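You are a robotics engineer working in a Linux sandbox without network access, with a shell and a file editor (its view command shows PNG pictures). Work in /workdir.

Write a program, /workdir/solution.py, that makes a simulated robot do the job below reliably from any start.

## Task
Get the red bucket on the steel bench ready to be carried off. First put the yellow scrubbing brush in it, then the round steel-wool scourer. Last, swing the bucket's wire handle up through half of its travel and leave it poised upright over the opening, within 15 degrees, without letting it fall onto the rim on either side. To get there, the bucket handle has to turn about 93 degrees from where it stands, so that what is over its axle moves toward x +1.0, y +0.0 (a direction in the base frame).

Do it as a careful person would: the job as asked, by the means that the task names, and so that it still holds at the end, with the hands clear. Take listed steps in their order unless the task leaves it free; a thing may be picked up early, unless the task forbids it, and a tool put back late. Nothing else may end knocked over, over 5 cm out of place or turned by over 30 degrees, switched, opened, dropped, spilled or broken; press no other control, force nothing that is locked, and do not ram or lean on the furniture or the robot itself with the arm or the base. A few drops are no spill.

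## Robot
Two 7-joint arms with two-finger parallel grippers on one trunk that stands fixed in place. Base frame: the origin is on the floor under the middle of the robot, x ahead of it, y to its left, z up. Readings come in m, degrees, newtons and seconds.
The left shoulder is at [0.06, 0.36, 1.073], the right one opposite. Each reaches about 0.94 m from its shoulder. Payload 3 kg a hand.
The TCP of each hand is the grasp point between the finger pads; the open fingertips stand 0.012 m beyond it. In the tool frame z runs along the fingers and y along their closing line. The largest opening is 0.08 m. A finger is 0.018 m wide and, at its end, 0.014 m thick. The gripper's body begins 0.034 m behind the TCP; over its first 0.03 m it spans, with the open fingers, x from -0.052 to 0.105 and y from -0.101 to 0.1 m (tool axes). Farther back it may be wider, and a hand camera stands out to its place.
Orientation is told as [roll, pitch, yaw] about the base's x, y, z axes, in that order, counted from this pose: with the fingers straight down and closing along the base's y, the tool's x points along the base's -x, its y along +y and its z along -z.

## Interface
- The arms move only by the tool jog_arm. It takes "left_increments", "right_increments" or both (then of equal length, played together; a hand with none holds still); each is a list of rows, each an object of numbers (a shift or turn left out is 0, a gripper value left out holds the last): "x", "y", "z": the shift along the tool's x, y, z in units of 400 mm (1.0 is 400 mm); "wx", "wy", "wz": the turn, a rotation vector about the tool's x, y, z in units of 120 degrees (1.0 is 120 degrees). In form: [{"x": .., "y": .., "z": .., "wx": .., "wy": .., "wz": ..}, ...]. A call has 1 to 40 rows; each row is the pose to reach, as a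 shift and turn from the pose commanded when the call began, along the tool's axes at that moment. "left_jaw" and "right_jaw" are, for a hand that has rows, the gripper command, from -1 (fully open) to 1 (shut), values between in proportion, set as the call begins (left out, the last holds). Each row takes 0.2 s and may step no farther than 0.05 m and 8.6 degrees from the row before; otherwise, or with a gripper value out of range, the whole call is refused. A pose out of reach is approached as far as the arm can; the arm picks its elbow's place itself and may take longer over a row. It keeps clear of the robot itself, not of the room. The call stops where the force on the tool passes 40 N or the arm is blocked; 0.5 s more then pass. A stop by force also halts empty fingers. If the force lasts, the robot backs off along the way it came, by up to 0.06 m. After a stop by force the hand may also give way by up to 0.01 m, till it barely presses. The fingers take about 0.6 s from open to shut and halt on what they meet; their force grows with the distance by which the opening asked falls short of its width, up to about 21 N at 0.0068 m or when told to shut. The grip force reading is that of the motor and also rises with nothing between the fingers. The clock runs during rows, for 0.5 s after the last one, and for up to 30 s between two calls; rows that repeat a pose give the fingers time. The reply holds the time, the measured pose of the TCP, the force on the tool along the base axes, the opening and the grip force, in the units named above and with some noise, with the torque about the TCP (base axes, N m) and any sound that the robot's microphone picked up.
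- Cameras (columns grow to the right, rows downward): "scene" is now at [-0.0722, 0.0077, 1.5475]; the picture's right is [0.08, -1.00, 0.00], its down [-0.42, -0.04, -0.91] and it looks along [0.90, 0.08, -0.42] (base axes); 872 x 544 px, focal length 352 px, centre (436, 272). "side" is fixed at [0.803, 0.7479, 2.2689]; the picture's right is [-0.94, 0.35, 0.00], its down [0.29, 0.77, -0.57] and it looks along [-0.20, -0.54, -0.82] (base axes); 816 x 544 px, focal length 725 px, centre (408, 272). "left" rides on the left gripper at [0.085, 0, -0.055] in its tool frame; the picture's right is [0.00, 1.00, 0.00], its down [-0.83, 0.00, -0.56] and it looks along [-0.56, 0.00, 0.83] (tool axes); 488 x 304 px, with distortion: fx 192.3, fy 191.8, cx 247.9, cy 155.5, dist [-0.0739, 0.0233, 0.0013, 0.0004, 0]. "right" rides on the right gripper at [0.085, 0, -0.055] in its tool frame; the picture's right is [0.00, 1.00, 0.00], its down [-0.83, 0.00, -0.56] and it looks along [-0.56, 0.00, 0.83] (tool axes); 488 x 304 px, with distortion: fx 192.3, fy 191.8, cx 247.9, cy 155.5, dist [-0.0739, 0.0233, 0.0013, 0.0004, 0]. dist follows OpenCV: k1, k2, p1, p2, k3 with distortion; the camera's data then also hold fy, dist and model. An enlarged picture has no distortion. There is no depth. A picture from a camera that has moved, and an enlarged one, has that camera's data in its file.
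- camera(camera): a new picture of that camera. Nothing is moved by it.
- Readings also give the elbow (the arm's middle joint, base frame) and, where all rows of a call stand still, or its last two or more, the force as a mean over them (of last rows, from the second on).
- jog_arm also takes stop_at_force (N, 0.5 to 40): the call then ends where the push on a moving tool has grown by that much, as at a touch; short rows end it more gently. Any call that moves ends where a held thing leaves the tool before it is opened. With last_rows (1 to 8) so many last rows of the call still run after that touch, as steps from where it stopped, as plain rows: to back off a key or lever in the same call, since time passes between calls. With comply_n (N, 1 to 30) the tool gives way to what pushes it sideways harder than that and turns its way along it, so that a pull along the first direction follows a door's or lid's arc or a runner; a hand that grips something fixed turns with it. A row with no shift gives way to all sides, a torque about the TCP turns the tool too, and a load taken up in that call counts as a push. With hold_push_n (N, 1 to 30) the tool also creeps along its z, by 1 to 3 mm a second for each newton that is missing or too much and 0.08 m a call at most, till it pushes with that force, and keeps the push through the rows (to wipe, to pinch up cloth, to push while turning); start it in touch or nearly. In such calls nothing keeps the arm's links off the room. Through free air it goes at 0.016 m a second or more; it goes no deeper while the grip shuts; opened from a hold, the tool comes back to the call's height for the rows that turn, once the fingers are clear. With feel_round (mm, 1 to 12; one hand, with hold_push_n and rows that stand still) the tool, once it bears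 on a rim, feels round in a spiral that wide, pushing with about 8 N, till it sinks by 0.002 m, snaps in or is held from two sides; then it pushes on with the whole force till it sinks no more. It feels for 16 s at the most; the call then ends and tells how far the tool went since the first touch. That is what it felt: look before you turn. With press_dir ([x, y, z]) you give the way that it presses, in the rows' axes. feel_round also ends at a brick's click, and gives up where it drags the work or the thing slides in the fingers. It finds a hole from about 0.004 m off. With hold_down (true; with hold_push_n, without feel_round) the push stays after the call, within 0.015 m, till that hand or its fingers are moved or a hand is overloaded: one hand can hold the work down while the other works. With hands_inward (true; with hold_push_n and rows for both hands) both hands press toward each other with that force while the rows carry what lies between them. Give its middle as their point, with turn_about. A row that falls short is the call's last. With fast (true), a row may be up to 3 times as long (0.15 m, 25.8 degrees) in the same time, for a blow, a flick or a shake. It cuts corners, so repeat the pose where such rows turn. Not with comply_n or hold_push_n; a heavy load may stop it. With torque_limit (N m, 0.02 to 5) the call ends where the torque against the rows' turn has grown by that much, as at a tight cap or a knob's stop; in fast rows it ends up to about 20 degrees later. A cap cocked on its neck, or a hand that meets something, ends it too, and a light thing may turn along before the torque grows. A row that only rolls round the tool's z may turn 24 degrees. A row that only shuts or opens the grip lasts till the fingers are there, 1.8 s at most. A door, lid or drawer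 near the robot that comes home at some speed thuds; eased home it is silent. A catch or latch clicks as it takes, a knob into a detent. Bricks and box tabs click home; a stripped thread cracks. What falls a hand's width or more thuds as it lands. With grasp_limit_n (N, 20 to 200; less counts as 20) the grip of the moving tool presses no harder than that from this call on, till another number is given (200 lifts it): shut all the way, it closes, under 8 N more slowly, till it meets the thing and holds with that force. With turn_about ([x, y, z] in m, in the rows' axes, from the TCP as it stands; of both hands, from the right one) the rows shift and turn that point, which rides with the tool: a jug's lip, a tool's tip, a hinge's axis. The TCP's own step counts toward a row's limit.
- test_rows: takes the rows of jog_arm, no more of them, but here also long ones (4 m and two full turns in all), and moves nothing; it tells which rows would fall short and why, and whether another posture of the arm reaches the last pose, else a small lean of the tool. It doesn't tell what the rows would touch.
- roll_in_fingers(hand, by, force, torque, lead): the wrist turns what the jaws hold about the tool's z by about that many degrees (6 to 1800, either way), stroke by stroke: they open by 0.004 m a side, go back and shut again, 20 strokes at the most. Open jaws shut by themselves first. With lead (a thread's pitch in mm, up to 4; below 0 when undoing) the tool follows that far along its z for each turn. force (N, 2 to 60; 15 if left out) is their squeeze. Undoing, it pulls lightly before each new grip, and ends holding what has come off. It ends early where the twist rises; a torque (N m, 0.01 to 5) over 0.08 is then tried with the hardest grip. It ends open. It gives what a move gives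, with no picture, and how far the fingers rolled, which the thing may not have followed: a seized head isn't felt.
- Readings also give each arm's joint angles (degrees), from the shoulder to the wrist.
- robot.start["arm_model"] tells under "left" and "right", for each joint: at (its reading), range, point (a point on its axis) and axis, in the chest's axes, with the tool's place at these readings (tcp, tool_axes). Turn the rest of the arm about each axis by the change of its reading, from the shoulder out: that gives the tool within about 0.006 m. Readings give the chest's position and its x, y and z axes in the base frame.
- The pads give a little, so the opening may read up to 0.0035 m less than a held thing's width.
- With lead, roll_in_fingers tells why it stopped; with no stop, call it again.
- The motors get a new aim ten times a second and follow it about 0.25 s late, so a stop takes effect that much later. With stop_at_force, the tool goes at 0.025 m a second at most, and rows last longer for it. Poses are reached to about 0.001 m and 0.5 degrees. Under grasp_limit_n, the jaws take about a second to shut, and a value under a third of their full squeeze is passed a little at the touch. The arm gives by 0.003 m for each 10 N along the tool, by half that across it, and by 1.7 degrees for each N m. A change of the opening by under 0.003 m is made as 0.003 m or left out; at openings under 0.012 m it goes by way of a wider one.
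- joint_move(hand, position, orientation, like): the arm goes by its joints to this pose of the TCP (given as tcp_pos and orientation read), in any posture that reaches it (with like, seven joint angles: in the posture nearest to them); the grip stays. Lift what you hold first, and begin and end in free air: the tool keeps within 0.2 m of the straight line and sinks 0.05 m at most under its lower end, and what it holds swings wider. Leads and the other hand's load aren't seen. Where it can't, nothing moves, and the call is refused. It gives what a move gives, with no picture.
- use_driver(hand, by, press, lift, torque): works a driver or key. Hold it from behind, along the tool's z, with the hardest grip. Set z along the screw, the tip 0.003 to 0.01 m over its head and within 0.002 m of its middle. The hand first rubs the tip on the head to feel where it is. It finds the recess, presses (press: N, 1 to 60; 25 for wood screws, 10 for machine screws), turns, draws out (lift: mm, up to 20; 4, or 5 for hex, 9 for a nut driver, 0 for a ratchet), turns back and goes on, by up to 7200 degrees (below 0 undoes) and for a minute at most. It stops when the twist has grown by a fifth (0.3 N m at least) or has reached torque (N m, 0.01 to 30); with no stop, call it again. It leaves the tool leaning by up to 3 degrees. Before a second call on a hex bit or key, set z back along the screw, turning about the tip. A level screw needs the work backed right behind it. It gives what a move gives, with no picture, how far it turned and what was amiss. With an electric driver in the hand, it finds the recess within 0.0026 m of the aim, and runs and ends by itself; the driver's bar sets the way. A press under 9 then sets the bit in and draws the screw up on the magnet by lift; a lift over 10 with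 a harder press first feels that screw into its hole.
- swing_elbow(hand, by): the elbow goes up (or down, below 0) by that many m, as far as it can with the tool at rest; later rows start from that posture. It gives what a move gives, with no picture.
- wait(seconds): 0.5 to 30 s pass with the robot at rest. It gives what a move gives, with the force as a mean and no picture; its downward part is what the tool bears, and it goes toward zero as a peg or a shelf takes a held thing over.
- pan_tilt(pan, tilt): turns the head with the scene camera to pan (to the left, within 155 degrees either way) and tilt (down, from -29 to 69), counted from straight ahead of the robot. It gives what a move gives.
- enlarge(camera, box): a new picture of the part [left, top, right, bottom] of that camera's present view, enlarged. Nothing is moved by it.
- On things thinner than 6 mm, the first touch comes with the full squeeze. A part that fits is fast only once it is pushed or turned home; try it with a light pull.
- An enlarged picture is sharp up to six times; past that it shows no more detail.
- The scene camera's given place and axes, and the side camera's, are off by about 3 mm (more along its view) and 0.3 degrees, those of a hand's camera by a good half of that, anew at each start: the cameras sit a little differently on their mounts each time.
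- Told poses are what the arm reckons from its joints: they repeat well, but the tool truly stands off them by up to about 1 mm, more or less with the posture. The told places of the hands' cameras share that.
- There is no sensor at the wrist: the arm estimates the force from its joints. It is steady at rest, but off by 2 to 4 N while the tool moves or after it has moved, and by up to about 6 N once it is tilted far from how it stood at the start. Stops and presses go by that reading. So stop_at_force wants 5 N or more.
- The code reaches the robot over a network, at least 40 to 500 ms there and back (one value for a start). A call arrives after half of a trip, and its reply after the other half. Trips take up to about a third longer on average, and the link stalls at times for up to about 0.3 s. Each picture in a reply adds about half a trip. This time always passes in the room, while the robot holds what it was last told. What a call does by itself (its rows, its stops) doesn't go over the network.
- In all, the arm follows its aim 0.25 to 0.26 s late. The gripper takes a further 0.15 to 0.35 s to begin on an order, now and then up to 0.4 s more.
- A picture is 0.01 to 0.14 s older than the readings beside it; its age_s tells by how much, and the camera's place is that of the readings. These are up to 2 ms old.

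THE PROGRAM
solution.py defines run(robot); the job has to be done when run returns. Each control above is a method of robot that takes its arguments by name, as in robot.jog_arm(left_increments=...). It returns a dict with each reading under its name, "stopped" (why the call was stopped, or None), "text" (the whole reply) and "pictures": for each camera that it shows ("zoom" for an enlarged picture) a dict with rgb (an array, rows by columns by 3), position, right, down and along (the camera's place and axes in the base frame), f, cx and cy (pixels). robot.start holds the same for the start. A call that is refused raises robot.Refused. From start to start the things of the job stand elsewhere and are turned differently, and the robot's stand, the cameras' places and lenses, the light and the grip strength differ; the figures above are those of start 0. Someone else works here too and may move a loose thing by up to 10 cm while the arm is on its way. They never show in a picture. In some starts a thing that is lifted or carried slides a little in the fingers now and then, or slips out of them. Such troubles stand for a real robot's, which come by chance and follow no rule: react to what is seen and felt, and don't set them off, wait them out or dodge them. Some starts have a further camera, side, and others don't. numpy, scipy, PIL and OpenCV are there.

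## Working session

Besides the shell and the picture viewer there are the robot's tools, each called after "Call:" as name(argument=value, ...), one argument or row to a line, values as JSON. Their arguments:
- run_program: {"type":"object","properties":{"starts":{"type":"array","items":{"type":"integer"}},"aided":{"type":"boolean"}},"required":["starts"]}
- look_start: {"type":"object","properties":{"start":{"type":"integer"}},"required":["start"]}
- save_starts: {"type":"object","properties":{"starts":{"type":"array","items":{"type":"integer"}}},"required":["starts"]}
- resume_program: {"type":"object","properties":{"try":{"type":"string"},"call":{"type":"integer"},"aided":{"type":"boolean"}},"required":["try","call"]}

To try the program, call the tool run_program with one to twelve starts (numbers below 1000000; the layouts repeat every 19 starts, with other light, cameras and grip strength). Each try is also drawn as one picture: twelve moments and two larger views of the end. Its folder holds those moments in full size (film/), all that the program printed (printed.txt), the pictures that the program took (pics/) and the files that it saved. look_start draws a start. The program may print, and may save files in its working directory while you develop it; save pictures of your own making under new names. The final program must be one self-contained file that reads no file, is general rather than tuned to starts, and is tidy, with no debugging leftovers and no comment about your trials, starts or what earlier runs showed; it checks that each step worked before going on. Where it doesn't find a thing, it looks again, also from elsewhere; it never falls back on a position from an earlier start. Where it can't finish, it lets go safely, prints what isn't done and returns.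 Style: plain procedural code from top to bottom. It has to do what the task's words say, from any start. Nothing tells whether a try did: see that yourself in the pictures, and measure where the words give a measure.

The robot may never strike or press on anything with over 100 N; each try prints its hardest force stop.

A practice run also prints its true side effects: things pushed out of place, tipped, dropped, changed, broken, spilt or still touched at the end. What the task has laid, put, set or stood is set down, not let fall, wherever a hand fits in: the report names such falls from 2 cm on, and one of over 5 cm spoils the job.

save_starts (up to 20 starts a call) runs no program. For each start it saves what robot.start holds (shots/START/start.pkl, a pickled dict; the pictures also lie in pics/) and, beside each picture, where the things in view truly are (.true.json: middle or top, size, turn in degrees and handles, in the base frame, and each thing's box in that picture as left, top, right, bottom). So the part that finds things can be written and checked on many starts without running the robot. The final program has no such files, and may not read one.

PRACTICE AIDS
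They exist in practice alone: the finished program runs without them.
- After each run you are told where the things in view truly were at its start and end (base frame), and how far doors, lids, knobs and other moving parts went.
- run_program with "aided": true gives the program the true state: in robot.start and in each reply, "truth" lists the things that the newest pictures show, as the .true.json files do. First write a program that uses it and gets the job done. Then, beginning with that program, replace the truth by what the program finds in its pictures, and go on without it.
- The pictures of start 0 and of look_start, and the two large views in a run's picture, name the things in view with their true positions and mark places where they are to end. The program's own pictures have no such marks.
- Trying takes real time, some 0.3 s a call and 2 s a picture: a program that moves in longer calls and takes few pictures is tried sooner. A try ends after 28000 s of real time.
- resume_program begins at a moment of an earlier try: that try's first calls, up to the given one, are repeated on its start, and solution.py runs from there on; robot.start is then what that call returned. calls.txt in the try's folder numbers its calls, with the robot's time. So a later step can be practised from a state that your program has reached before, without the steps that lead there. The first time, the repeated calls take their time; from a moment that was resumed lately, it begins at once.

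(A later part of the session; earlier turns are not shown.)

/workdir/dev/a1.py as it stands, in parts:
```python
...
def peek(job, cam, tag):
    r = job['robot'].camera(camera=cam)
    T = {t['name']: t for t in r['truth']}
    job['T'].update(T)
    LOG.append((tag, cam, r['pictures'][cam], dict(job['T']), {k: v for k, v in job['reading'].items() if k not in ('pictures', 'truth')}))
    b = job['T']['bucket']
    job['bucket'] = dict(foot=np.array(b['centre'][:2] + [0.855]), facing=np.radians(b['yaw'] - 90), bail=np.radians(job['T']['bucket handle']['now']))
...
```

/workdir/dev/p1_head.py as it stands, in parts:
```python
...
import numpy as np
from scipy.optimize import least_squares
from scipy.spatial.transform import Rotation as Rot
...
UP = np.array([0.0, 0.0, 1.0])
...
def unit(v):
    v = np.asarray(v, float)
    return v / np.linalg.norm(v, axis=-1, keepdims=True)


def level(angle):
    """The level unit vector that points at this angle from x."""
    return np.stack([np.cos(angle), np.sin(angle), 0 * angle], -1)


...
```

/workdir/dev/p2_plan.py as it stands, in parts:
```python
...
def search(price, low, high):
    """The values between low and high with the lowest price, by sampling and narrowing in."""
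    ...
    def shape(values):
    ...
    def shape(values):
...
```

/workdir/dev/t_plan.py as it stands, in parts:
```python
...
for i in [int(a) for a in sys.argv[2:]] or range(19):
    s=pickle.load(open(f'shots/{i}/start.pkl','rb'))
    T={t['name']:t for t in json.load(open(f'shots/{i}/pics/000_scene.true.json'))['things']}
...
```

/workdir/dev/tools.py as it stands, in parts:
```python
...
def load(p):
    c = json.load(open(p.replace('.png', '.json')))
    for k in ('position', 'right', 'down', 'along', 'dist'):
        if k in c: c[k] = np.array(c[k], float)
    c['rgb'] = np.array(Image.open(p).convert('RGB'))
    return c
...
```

Call:
run_program(
  starts=[1,6,7,8,10,3],
  aided=true,
)

```text
start 1: the program ran to its end; ended at 147 s after 63 calls; force stops 0; side effects: none; picture: runs/006_start1/film.png
truly, at the start (base frame, m): scrubbing brush middle [0.854, -0.456, 0.897], turned 71.0 degrees; bucket middle [0.855, -0.051, 0.987], turned -90.0 degrees; steel scourer middle [0.748, 0.215, 0.872], turned -16.0 degrees; bucket handle middle [0.722, -0.051, 1.093], turned to 93.0 degrees (shut 93.0, open -93.0)
truly, at the end (base frame, m): scrubbing brush middle [0.847, -0.005, 0.885], turned -176.0 degrees; bucket middle [0.855, -0.051, 0.987], turned -90.0 degrees; steel scourer middle [0.836, -0.118, 0.891], turned 173.0 degrees; bucket handle middle [0.858, -0.051, 1.233], turned to -0.9 degrees (shut 93.0, open -93.0)
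truly, parts that move: bucket handle turns from 93 (shut) to -93 (open) degrees: 93 at the start, -0.9 to 93 on the way, -0.9 at the end; utensil drawer slides from 0 (shut) to 400 (open) mm: 0 at the start, 0 to 0 on the way, 0 at the end; sanitiser pump slides from 0 (shut) to 20 (open) mm: -0 at the start, -0 to -0 on the way, -0 at the end; towel drawer slides from 0 (shut) to 400 (open) mm: 0 at the start, 0 to 0 on the way, 0 at the end; cutlery drawer slides from 0 (shut) to 400 (open) mm: 0 at the start, 0 to 0 on the way, 0 at the end

start 6: the program ran to its end; ended at 149 s after 64 calls; force stops 0; side effects: none; picture: runs/006_start6/film.png
truly, at the start (base frame, m): scrubbing brush middle [0.747, -0.383, 0.897], turned -6.0 degrees; bucket middle [0.805, 0.099, 0.987], turned -90.0 degrees; steel scourer middle [0.942, 0.395, 0.872], turned 50.0 degrees; bucket handle middle [0.672, 0.099, 1.093], turned to 93.0 degrees (shut 93.0, open -93.0)
truly, at the end (base frame, m): scrubbing brush middle [0.786, 0.131, 0.885], turned -144.0 degrees; bucket middle [0.806, 0.099, 0.987], turned -90.0 degrees; steel scourer middle [0.83, 0.038, 0.876], turned -12.0 degrees; bucket handle middle [0.805, 0.099, 1.233], turned to 0.3 degrees (shut 93.0, open -93.0)
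truly, parts that move: bucket handle turns from 93 (shut) to -93 (open) degrees: 93 at the start, 0.3 to 93 on the way, 0.3 at the end; utensil drawer slides from 0 (shut) to 400 (open) mm: 0 at the start, 0 to 0 on the way, 0 at the end; cutlery drawer slides from 0 (shut) to 400 (open) mm: 0 at the start, 0 to 0 on the way, 0 at the end

start 7: the program ran to its end; ended at 160 s after 69 calls; force stops 0; side effects: none; picture: runs/006_start7/film.png
truly, at the start (base frame, m): scrubbing brush middle [0.55, -0.288, 0.897], turned -146.0 degrees; bucket middle [0.655, 0.049, 0.987], turned -90.0 degrees; steel scourer middle [0.521, 0.133, 0.872], turned 151.0 degrees; bucket handle middle [0.522, 0.049, 1.093], turned to 93.0 degrees (shut 93.0, open -93.0)
truly, at the end (base frame, m): scrubbing brush middle [0.647, 0.044, 0.901], turned 31.0 degrees; bucket middle [0.655, 0.049, 0.987], turned -90.0 degrees; steel scourer middle [0.63, 0.109, 0.876], turned 31.0 degrees; bucket handle middle [0.655, 0.049, 1.233], turned to 0.3 degrees (shut 93.0, open -93.0)
truly, parts that move: bucket handle turns from 93 (shut) to -93 (open) degrees: 93 at the start, 0.3 to 93 on the way, 0.3 at the end; utensil drawer slides from 0 (shut) to 400 (open) mm: 0 at the start, 0 to 0 on the way, 0 at the end; towel drawer slides from 0 (shut) to 400 (open) mm: 0 at the start, 0 to 0 on the way, 0 at the end

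start 8: the program ran to its end; ended at 161 s after 68 calls; force stops 0; side effects: none; picture: runs/006_start8/film.png
truly, at the start (base frame, m): scrubbing brush middle [0.688, -0.366, 0.897], turned 64.0 degrees; bucket middle [0.755, 0.1, 0.987], turned -90.0 degrees; steel scourer middle [0.645, 0.193, 0.872], turned 105.0 degrees; bucket handle middle [0.623, 0.1, 1.093], turned to 93.0 degrees (shut 93.0, open -93.0)
truly, at the end (base frame, m): scrubbing brush middle [0.769, 0.113, 0.901], turned -170.0 degrees; bucket middle [0.756, 0.099, 0.987], turned -90.0 degrees; steel scourer middle [0.768, 0.026, 0.892], turned -130.0 degrees; bucket handle middle [0.755, 0.099, 1.233], turned to 0.2 degrees (shut 93.0, open -93.0)
truly, parts that move: bucket handle turns from 93 (shut) to -93 (open) degrees: 93 at the start, 0.2 to 93 on the way, 0.2 at the end; utensil drawer slides from 0 (shut) to 400 (open) mm: 0 at the start, 0 to 0 on the way, 0 at the end; cutlery drawer slides from 0 (shut) to 400 (open) mm: 0 at the start, 0 to 0 on the way, 0 at the end; dish soap pump slides from 0 (shut) to 20 (open) mm: -0 at the start, -0 to -0 on the way, -0 at the end

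start 10: the program ran to its end; ended at 180 s after 70 calls; force stops 0; side effects: none; picture: runs/006_start10/film.png
truly, at the start (base frame, m): scrubbing brush middle [0.761, -0.402, 0.897], turned 151.0 degrees; bucket middle [0.805, 0.149, 0.987], turned -90.0 degrees; steel scourer middle [0.93, 0.448, 0.872], turned -86.0 degrees; bucket handle middle [0.672, 0.149, 1.093], turned to 93.0 degrees (shut 93.0, open -93.0)
truly, at the end (base frame, m): scrubbing brush middle [0.843, 0.133, 0.901], turned 67.0 degrees; bucket middle [0.807, 0.15, 0.987], turned -90.0 degrees; steel scourer middle [0.741, 0.155, 0.876], turned -165.0 degrees; bucket handle middle [0.807, 0.15, 1.233], turned to -0.3 degrees (shut 93.0, open -93.0)
truly, parts that move: bucket handle turns from 93 (shut) to -93 (open) degrees: 93 at the start, -0.3 to 93 on the way, -0.3 at the end; utensil drawer slides from 0 (shut) to 400 (open) mm: 0 at the start, 0 to 0 on the way, 0 at the end; cutlery drawer slides from 0 (shut) to 400 (open) mm: 0 at the start, 0 to 0 on the way, 0 at the end

start 3: the program ran to its end; ended at 137 s after 62 calls; force stops 0; side effects: none; picture: runs/006_start3/film.png
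truly, at the start (base frame, m): scrubbing brush middle [0.742, -0.193, 0.897], turned 87.0 degrees; bucket middle [0.655, 0.049, 0.987], turned -90.0 degrees; steel scourer middle [0.743, 0.251, 0.872], turned -77.0 degrees; bucket handle middle [0.522, 0.049, 1.093], turned to 93.0 degrees (shut 93.0, open -93.0)
truly, at the end (base frame, m): scrubbing brush middle [0.645, 0.051, 0.901], turned -142.0 degrees; bucket middle [0.655, 0.049, 0.987], turned -90.0 degrees; steel scourer middle [0.712, 0.036, 0.891], turned 41.0 degrees; bucket handle middle [0.656, 0.049, 1.233], turned to -0.3 degrees (shut 93.0, open -93.0)
truly, parts that move: bucket handle turns from 93 (shut) to -93 (open) degrees: 93 at the start, -0.3 to 93 on the way, -0.3 at the end; dish soap pump slides from 0 (shut) to 20 (open) mm: -0 at the start, -0 to -0 on the way, -0 at the end; sanitiser pump slides from 0 (shut) to 20 (open) mm: -0 at the start, -0 to -0 on the way, -0 at the end; utensil drawer slides from 0 (shut) to 400 (open) mm: 0 at the start, 0 to 0 on the way, 0 at the end; towel drawer slides from 0 (shut) to 400 (open) mm: 0 at the start, 0 to 0 on the way, 0 at the end
```

```bash
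cd /workdir; for i in 1 6 7 8 10 3; do echo "== $i"; grep -E "moved|LOST|refused|stopped|thud|^scrub|^steel|^lower|^swing|width" runs/006_start$i/out.txt | cut -c1-190; done
```

```text
== 1
scrubbing brush 0.004513943986116565 0.0
width 0.0257 23.3
lower 0.14566563253636422 0.0
scrubbing brush [0.86, -0.046, 1.0] 21 [ 0.855 -0.051  0.855]
scrubbing brush [0.847, -0.006, 0.885] 106 [ 0.855 -0.051  0.855]
steel scourer 0.02335092853366083 0.0
width 0.0439 20.1
lower 0.24084421625034447 7.782404227102204e-06
steel scourer [0.828, -0.077, 1.078] 30 [ 0.855 -0.051  0.855]
 109.9 left let go err [-0.0001  0.     -0.0007] F [0.1, 0.3, 0.7] w 0.0799   ['heard: thud']
steel scourer [0.835, -0.118, 0.891] 116 [ 0.855 -0.051  0.855]
swing 0.03309559680115801 0.0
== 6
scrubbing brush 0.0001605782043639924 0.0
width 0.0256 39.9
lower 0.17269340535767935 0.0
scrubbing brush [0.808, 0.107, 1.021] 26 [0.805 0.099 0.855]
scrubbing brush [0.786, 0.131, 0.885] 106 [0.805 0.1   0.855]
steel scourer 0.058483313416075385 0.0
width 0.0384 35.0
lower 0.12345352931567381 0.0
steel scourer [0.804, 0.1, 0.972] 25 [0.805 0.1   0.855]
steel scourer [0.83, 0.038, 0.876] 180 [0.805 0.1   0.855]
swing 0.013916697286999643 0.0
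== 7
scrubbing brush 0.0013463296674631612 0.0
moved [ 0.55331615 -0.28576323  0.93      ] [ 0.55227661 -0.36270569  0.93      ] {'foot': array([0.655, 0.049, 0.855]), 'facing': np.float64(-3.141592653589793), 'bail': np.float64(1.623156
scrubbing brush 0.0012740310254627145 0.0
width 0.0256 33.9
lower 0.07294971145021048 0.0
scrubbing brush [0.649, 0.046, 0.933] 4 [0.655 0.049 0.855]
scrubbing brush [0.647, 0.044, 0.901] 0 [0.655 0.049 0.855]
steel scourer 0.05873642329362881 0.0
width 0.0392 31.3
lower 0.19341568660010103 0.0
steel scourer [0.648, 0.091, 1.038] 34 [0.655 0.049 0.855]
 125.6 left let go err [-0.0006  0.0003 -0.    ] F [-1.2, -0.9, 1.1] w 0.08   ['heard: thud']
steel scourer [0.63, 0.109, 0.876] 180 [0.655 0.049 0.855]
swing 0.002291167819185027 0.0
== 8
scrubbing brush 0.002272894438173073 0.0
width 0.0254 42.9
lower 0.12013004617069528 0.0
scrubbing brush [0.758, 0.107, 0.974] 14 [0.755 0.1   0.855]
scrubbing brush [0.769, 0.113, 0.901] 0 [0.755 0.1   0.855]
steel scourer 0.11428536972151754 1.486230345658661e-05
moved [0.645 0.193 0.877] [0.652 0.289 0.877] {'foot': array([0.755, 0.1  , 0.855]), 'facing': np.float64(-3.141592653589793), 'bail': np.float64(1.6231562043547265)}
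steel scourer 0.025919689478497425 0.0
width 0.0407 24.6
lower 0.15350323231207333 0.0
steel scourer [0.774, 0.073, 1.003] 18 [0.755 0.1   0.855]
steel scourer [0.767, 0.026, 0.891] 115 [0.755 0.1   0.855]
swing 0.0067146223675145856 0.0
== 10
scrubbing brush 0.0010678905291728305 0.0
moved [ 0.76449848 -0.40393924  0.93      ] [ 0.74242867 -0.46106015  0.93      ] {'foot': array([0.805, 0.149, 0.855]), 'facing': np.float64(-3.141592653589793), 'bail': np.float64(1.623156
scrubbing brush 0.0011936401110020879 0.0
width 0.0254 43.8
lower 0.22013083891375126 0.0
refused it found no way there; nothing moved
scrubbing brush [0.817, 0.122, 1.063] 32 [0.805 0.149 0.855]
  85.0 right let go err [ 0.0004 -0.0004 -0.0008] F [0.9, -0.9, -0.7] w 0.0605   ['heard: thud']
scrubbing brush [0.842, 0.133, 0.901] 0 [0.806 0.151 0.855]
steel scourer 0.05371541537384799 0.0
width 0.038 41.9
lower 0.121418064757943 0.0
steel scourer [0.802, 0.152, 0.972] 21 [0.806 0.151 0.855]
steel scourer [0.741, 0.155, 0.876] 180 [0.806 0.151 0.855]
swing 0.011443468892853106 0.0
== 3
scrubbing brush 0.00634355563168954 0.0
width 0.0255 24.8
lower 0.07622586543489912 0.0
scrubbing brush [0.647, 0.049, 0.936] 4 [0.655 0.049 0.855]
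scrubbing brush [0.645, 0.051, 0.901] 0 [0.655 0.049 0.855]
steel scourer 0.05244870762657912 0.0
width 0.0445 22.2
lower 0.1427675275380552 0.0
steel scourer [0.666, 0.021, 0.99] 33 [0.655 0.049 0.855]
steel scourer [0.712, 0.036, 0.891] 46 [0.655 0.049 0.855]
swing 0.0022931888531642396 0.0
```

```bash
cd /workdir; cat > dev/sheet.py <<'EOF'
import sys,pickle,re
from PIL import Image, ImageDraw
out,pat,cols,w=sys.argv[1],sys.argv[2],int(sys.argv[3]),int(sys.argv[4])
ims=[]
for d in sys.argv[5:]:
    for e in pickle.load(open(d+'/log.pkl','rb')):
        if re.search(pat,e[0]+' '+e[1]):
            im=Image.fromarray(e[2]['rgb']); im=im.resize((w,int(w*0.624))); ImageDraw.Draw(im).text((3,3),d[-7:]+' '+e[0]+' '+e[1],fill=(0,255,0)); ims.append(im)
h=ims[0].height; W=Image.new('RGB',(cols*w,h*((len(ims)+cols-1)//cols)))
for k,im in enumerate(ims): W.paste(im,((k%cols)*w,(k//cols)*h))
W.save(out)
EOF
python3 dev/sheet.py viz/a.png '^(scrub|steel|swing).*(left|right)$' 5 380 runs/006_start6 runs/006_start7
```

```text
(no output)
```

View /workdir/viz/a.png

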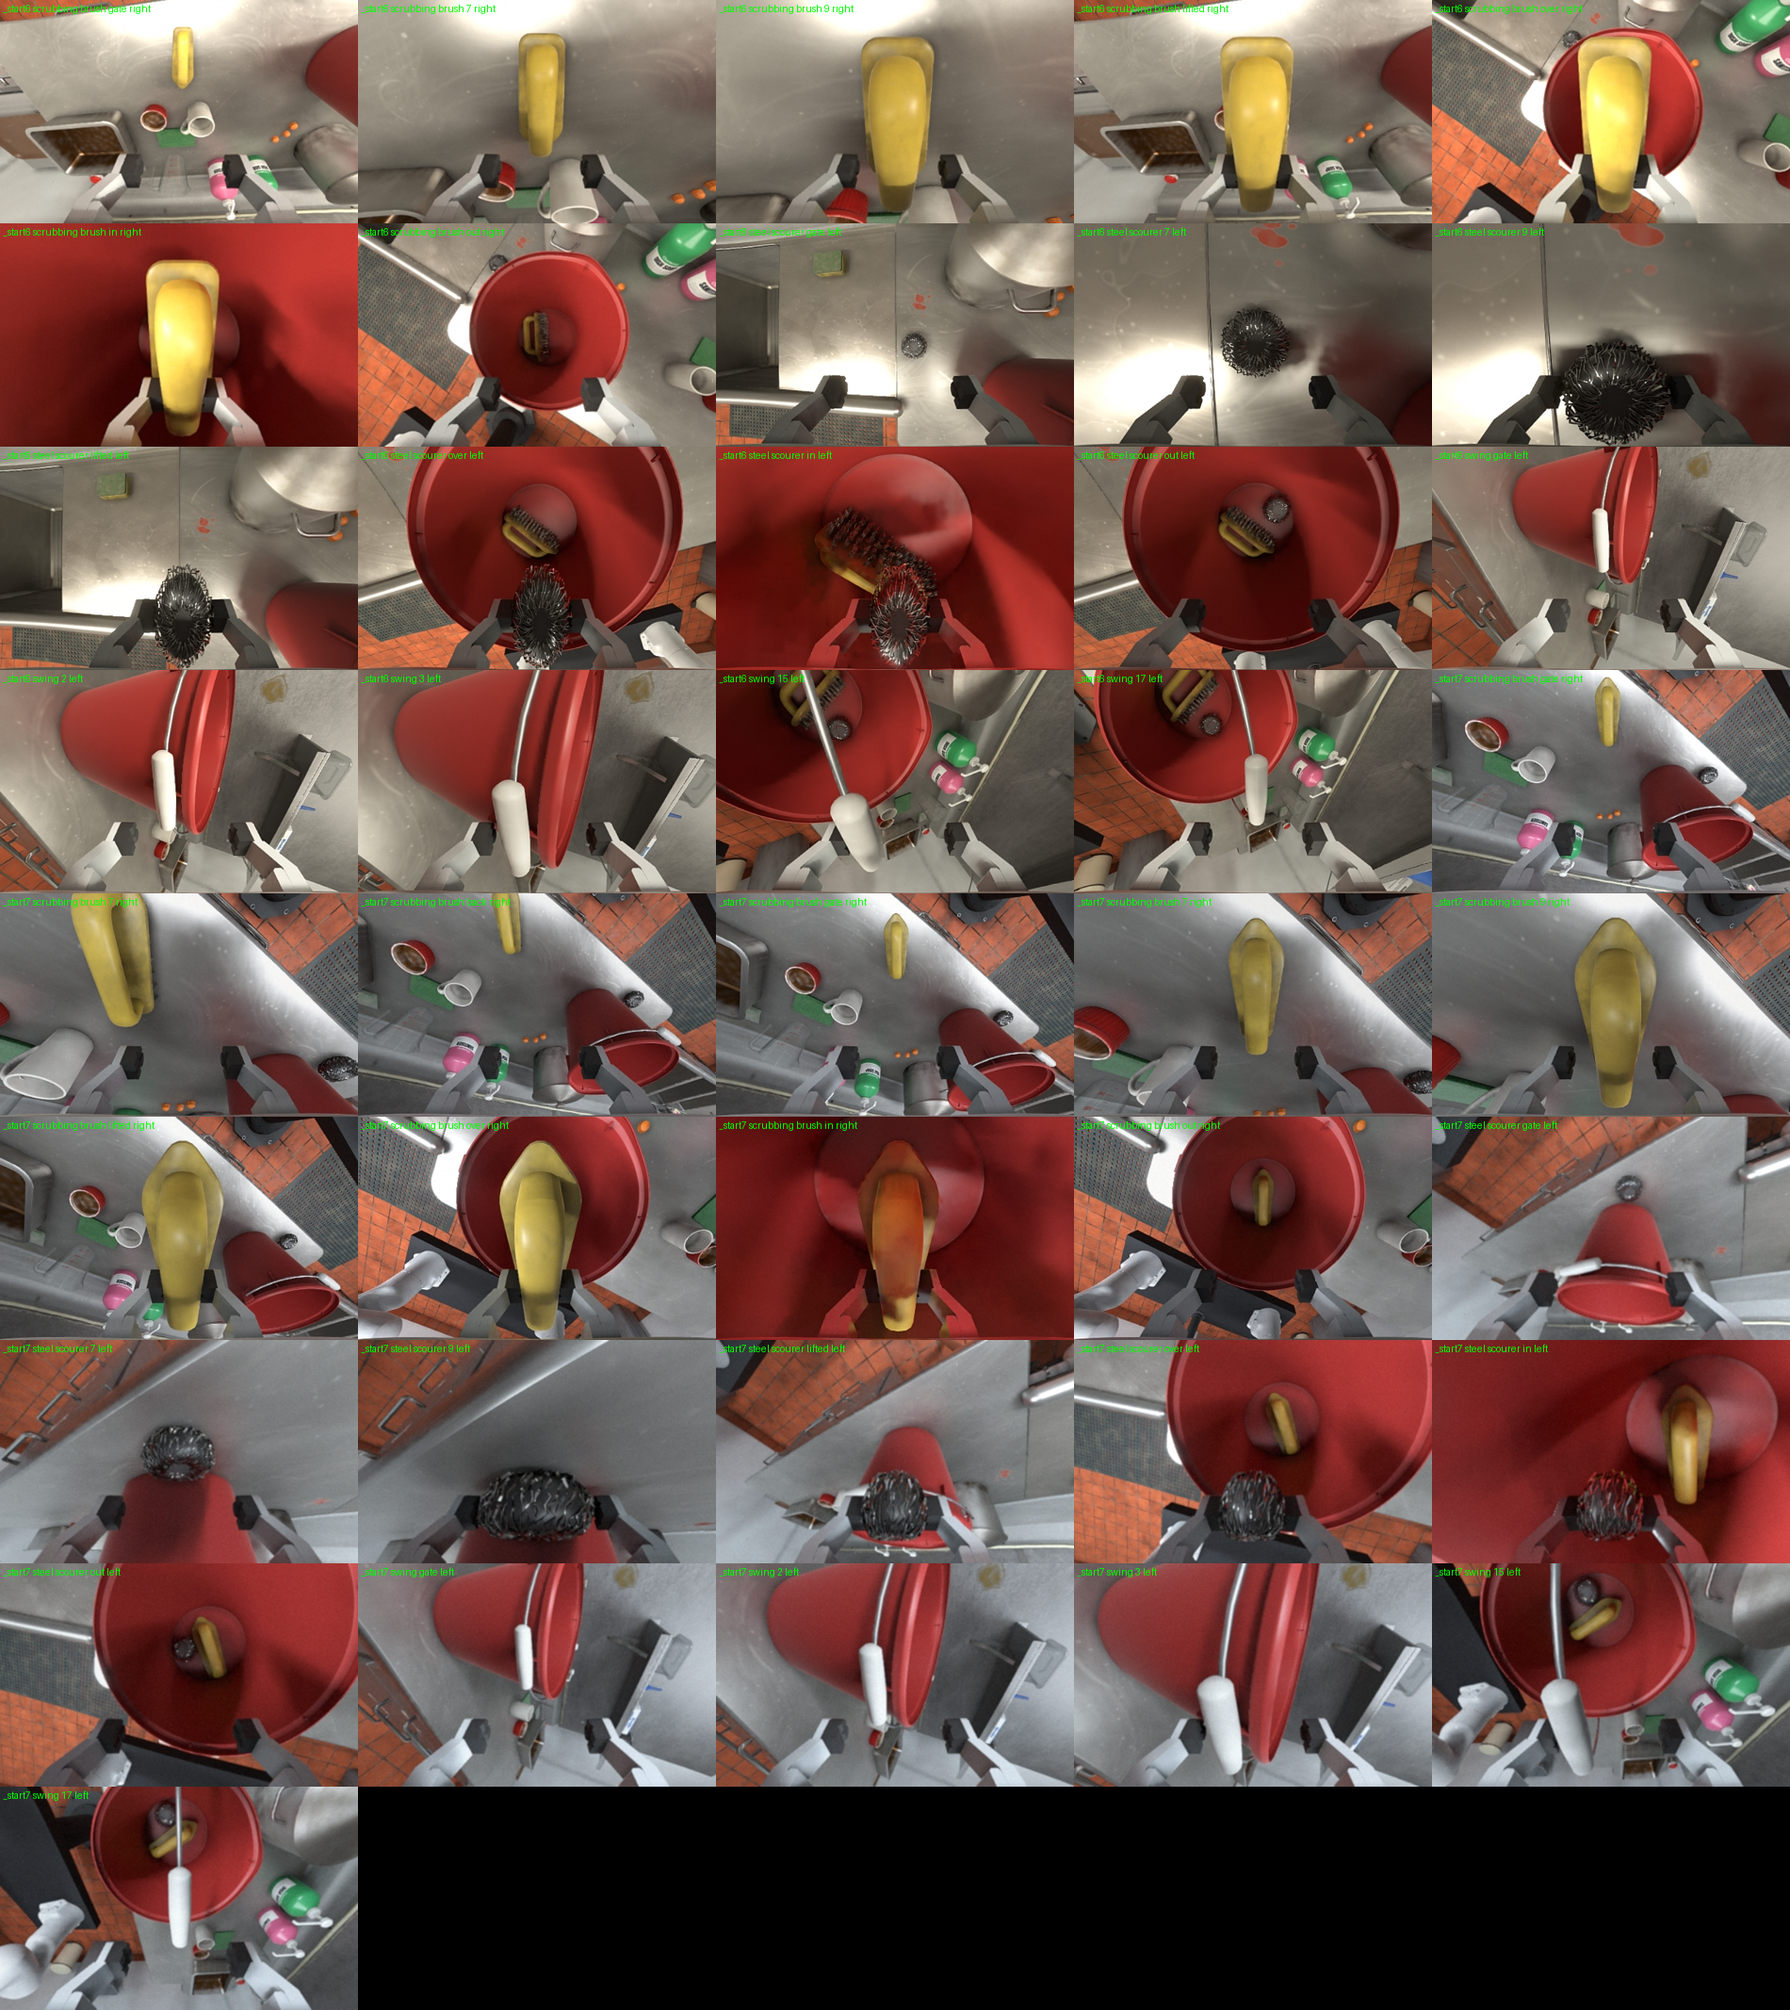

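```bash
cd /workdir; cat > dev/p4_see.py <<'EOF'
# ---------------------------------------------------------------- pictures

def prepared(picture):
    """The picture with its camera's matrices and its colours freed of the camera's cast."""
    rgb = cv2.GaussianBlur(picture["rgb"].astype(np.float32), (0, 0), 0.7) + 1
    pixels = rgb[::3, ::3].reshape(-1, 3)
    grey = pixels[(pixels.min(1) > 0.8 * pixels.max(1)) & (pixels.max(1) > 60) & (pixels.max(1) < 235)]
    if len(grey) > 0.1 * len(pixels):
        rgb = rgb / np.median(grey / grey.mean(1, keepdims=True), 0)
    lens = np.array([[picture["f"], 0, picture["cx"] - 0.5],
                     [0, picture.get("fy") or picture["f"], picture["cy"] - 0.5], [0, 0, 1]])
    dist = picture.get("dist")
    return {"rgb": rgb, "position": np.array(picture["position"], float), "lens": lens,
            "dist": np.zeros(5) if dist is None else np.array(dist, float),
            "axes": np.array([picture["right"], picture["down"], picture["along"]], float)}


def pixels_of(view, points):
    """Where points show in the picture; those far out of view are put outside it."""
    local = (points - view["position"]) @ view["axes"].T
    x, y = (local[..., k] / np.maximum(local[..., 2], 1e-3) for k in (0, 1))
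    k1, k2, p1, p2, k3 = view["dist"]
    square = np.minimum(x * x + y * y, 4.0)
    radial = 1 + square * (k1 + square * (k2 + square * k3))
    x, y = (x * radial + 2 * p1 * x * y + p2 * (square + 2 * x * x),
            y * radial + p1 * (square + 2 * y * y) + 2 * p2 * x * y)
    return np.clip(np.stack([x, y], -1) * np.diag(view["lens"])[:2] + view["lens"][:2, 2], -5000, 5000)


def rays_of(view, pixels):
    flat = cv2.undistortPoints(np.array(pixels, float).reshape(-1, 1, 2), view["lens"], view["dist"])[:, 0]
    return unit(np.c_[flat, np.ones(len(flat))] @ view["axes"])


def at_height(view, pixel, height):
    """The point of this height that a pixel shows."""
    ray = rays_of(view, [pixel])[0]
    return view["position"] + ray * (height - view["position"][2]) / min(ray[2], -0.05)


def values_at(view, image, points):
    """An image's values where these points show; nan outside the picture."""
    column, row = np.moveaxis(pixels_of(view, points), -1, 0)
    return map_coordinates(image, [row, column], order=1, cval=np.nan)


def red_mask(view):
    red, green, blue = np.moveaxis(view["rgb"], -1, 0)
    return ((green + blue < 1.15 * red) & (np.abs(green - blue) < 0.17 * (red - np.minimum(green, blue)) + 2)
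            & (red > 25))


def yellow_mask(view):
    red, green, blue = np.moveaxis(view["rgb"], -1, 0)
    return (green - blue > 0.24 * green + 3) & (green - blue > 0.5 * (red - blue)) & (green < 1.06 * red)


def blobs_of(mask, least):
    """The mask's larger patches, the largest first."""
    mask = cv2.morphologyEx(mask.astype(np.uint8), cv2.MORPH_OPEN, np.ones((3, 3), np.uint8))
    joined = cv2.dilate(mask, np.ones((5, 5), np.uint8))
    count, labels = cv2.connectedComponents(joined)
    areas = np.bincount(labels[mask > 0], minlength=count)
    return [(labels == k) & (mask > 0) for k in np.argsort(-areas)[:6] if areas[k] >= least]


def outline_of(view, blob, gap=0):
    """Rays along a patch's edge, away from the picture's border; gaps of that many pixels are shut."""
    blob = blob.astype(np.uint8)
    if gap:
        blob = cv2.morphologyEx(blob, cv2.MORPH_CLOSE, cv2.getStructuringElement(cv2.MORPH_ELLIPSE, (gap, gap)))
    doubled = cv2.resize(blob, None, fx=2, fy=2, interpolation=cv2.INTER_NEAREST)
    edges = cv2.findContours(doubled, cv2.RETR_EXTERNAL if gap else cv2.RETR_LIST, cv2.CHAIN_APPROX_NONE)[0]
    pixels = np.vstack(edges)[:, 0] / 2 - 0.25
    pixels = pixels[((pixels > 2) & (pixels < np.array(blob.shape[::-1]) - 3)).all(1)]
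    return rays_of(view, pixels[::len(pixels) // 200 + 1]) if len(pixels) > 20 else np.zeros((0, 3))


def outline_misses(view, rays, parts):
    """By how far each ray passes outside (+) or through (-) a body made of convex parts."""
    misses = []
    for points in parts:
        offset = points - view["position"]
        along = unit(offset.mean(0))
        across = unit(np.cross(along, (0.3, 0.9, 0.1)))
        flat = offset @ np.c_[across, np.cross(along, across)] / np.maximum(offset @ along, 1e-3)[:, None]
        corners = offset[cv2.convexHull(flat.astype(np.float32), returnPoints=False)[:, 0]]
        normals = unit(np.cross(corners, np.roll(corners, -1, 0)) + 1e-15)
        normals *= -np.sign(normals @ along)[:, None]
        misses.append((rays @ normals.T * np.linalg.norm(corners, axis=1)).max(1))
    return np.min(misses, 0)


def drawn(view, parts):
    """The pixels that a body made of convex parts covers."""
    mask = np.zeros(view["rgb"].shape[:2], np.uint8)
    for points in parts:
        cv2.fillConvexPoly(mask, cv2.convexHull(np.rint(pixels_of(view, points)).astype(np.int32)), 1)
    return mask > 0


def ring(radius, height, count=48):
    return radius * level(np.arange(count) * 2 * np.pi / count) + height * UP


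EOF
sed -i 's/^from scipy.optimize import least_squares/from scipy.ndimage import map_coordinates\nfrom scipy.optimize import least_squares/' dev/p1_head.py
cat > dev/lib.py <<'EOF'
import sys,pickle,json,time,glob,re
from PIL import Image, ImageDraw
for f in ('p1_head','p2_plan','p3_move','p4_see','p5_find'):
    try: src=open(f'/workdir/dev/{f}.py').read()
    except FileNotFoundError: continue
    exec(compile(src,f,'exec'))
np.set_printoptions(precision=4,suppress=True,linewidth=200)
def logs(pat,dirs=None):
    for d in dirs or sorted(glob.glob('/workdir/runs/*/log.pkl')):
        d=d.replace('/log.pkl','')
        for e in pickle.load(open(d+'/log.pkl','rb')):
            if re.search(pat,e[0]+' '+e[1]): yield (d.split('/')[-1]+' '+e[0]+' '+e[1],e[2],e[3],e[4])
def shots(cams=('scene',)):
    for d in sorted(glob.glob('/workdir/shots/*'),key=lambda d:int(d.split('/')[-1])):
        s=pickle.load(open(d+'/start.pkl','rb')); T={}
        for f in glob.glob(d+'/pics/*.true.json'): T.update({t['name']:t for t in json.load(open(f))['things']})
        for c in cams: yield (d.split('/')[-1]+' '+c,s['pictures'][c],T,s)
def sheet(items,out,cols=5,w=380):
    h=int(w*0.624); W=Image.new('RGB',(cols*w,h*((len(items)+cols-1)//cols)))
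    for k,(n,a) in enumerate(items):
        im=Image.fromarray(np.clip(a,0,255).astype(np.uint8)).resize((w,h),Image.LANCZOS); ImageDraw.Draw(im).text((3,3),n,fill=(0,255,0)); W.paste(im,((k%cols)*w,(k//cols)*h))
    W.save(out)
def edge(im,mask,col):
    cs,_=cv2.findContours(mask.astype(np.uint8),cv2.RETR_LIST,cv2.CHAIN_APPROX_NONE); cv2.drawContours(im,cs,-1,col,1)
EOF
python3 - <<'EOF'
exec(open('/workdir/dev/lib.py').read())
items=[]
L=list(logs('parked left|brush over right|brush 7|scourer out|swing 2',['runs/006_start%d'%i for i in (1,6,8,10)]))
for n,p,T,r in L[:20]:
    v=prepared(p); im=p['rgb'].astype(float)*0.7
    m=red_mask(v); im[m]=im[m]*0.5+np.array([0,100,160]); m=yellow_mask(v); im[m]=im[m]*0.5+np.array([160,0,160]); items.append((n,im))
sheet(items,'viz/a.png',5,360)
EOF
```

```text
(no output)
```

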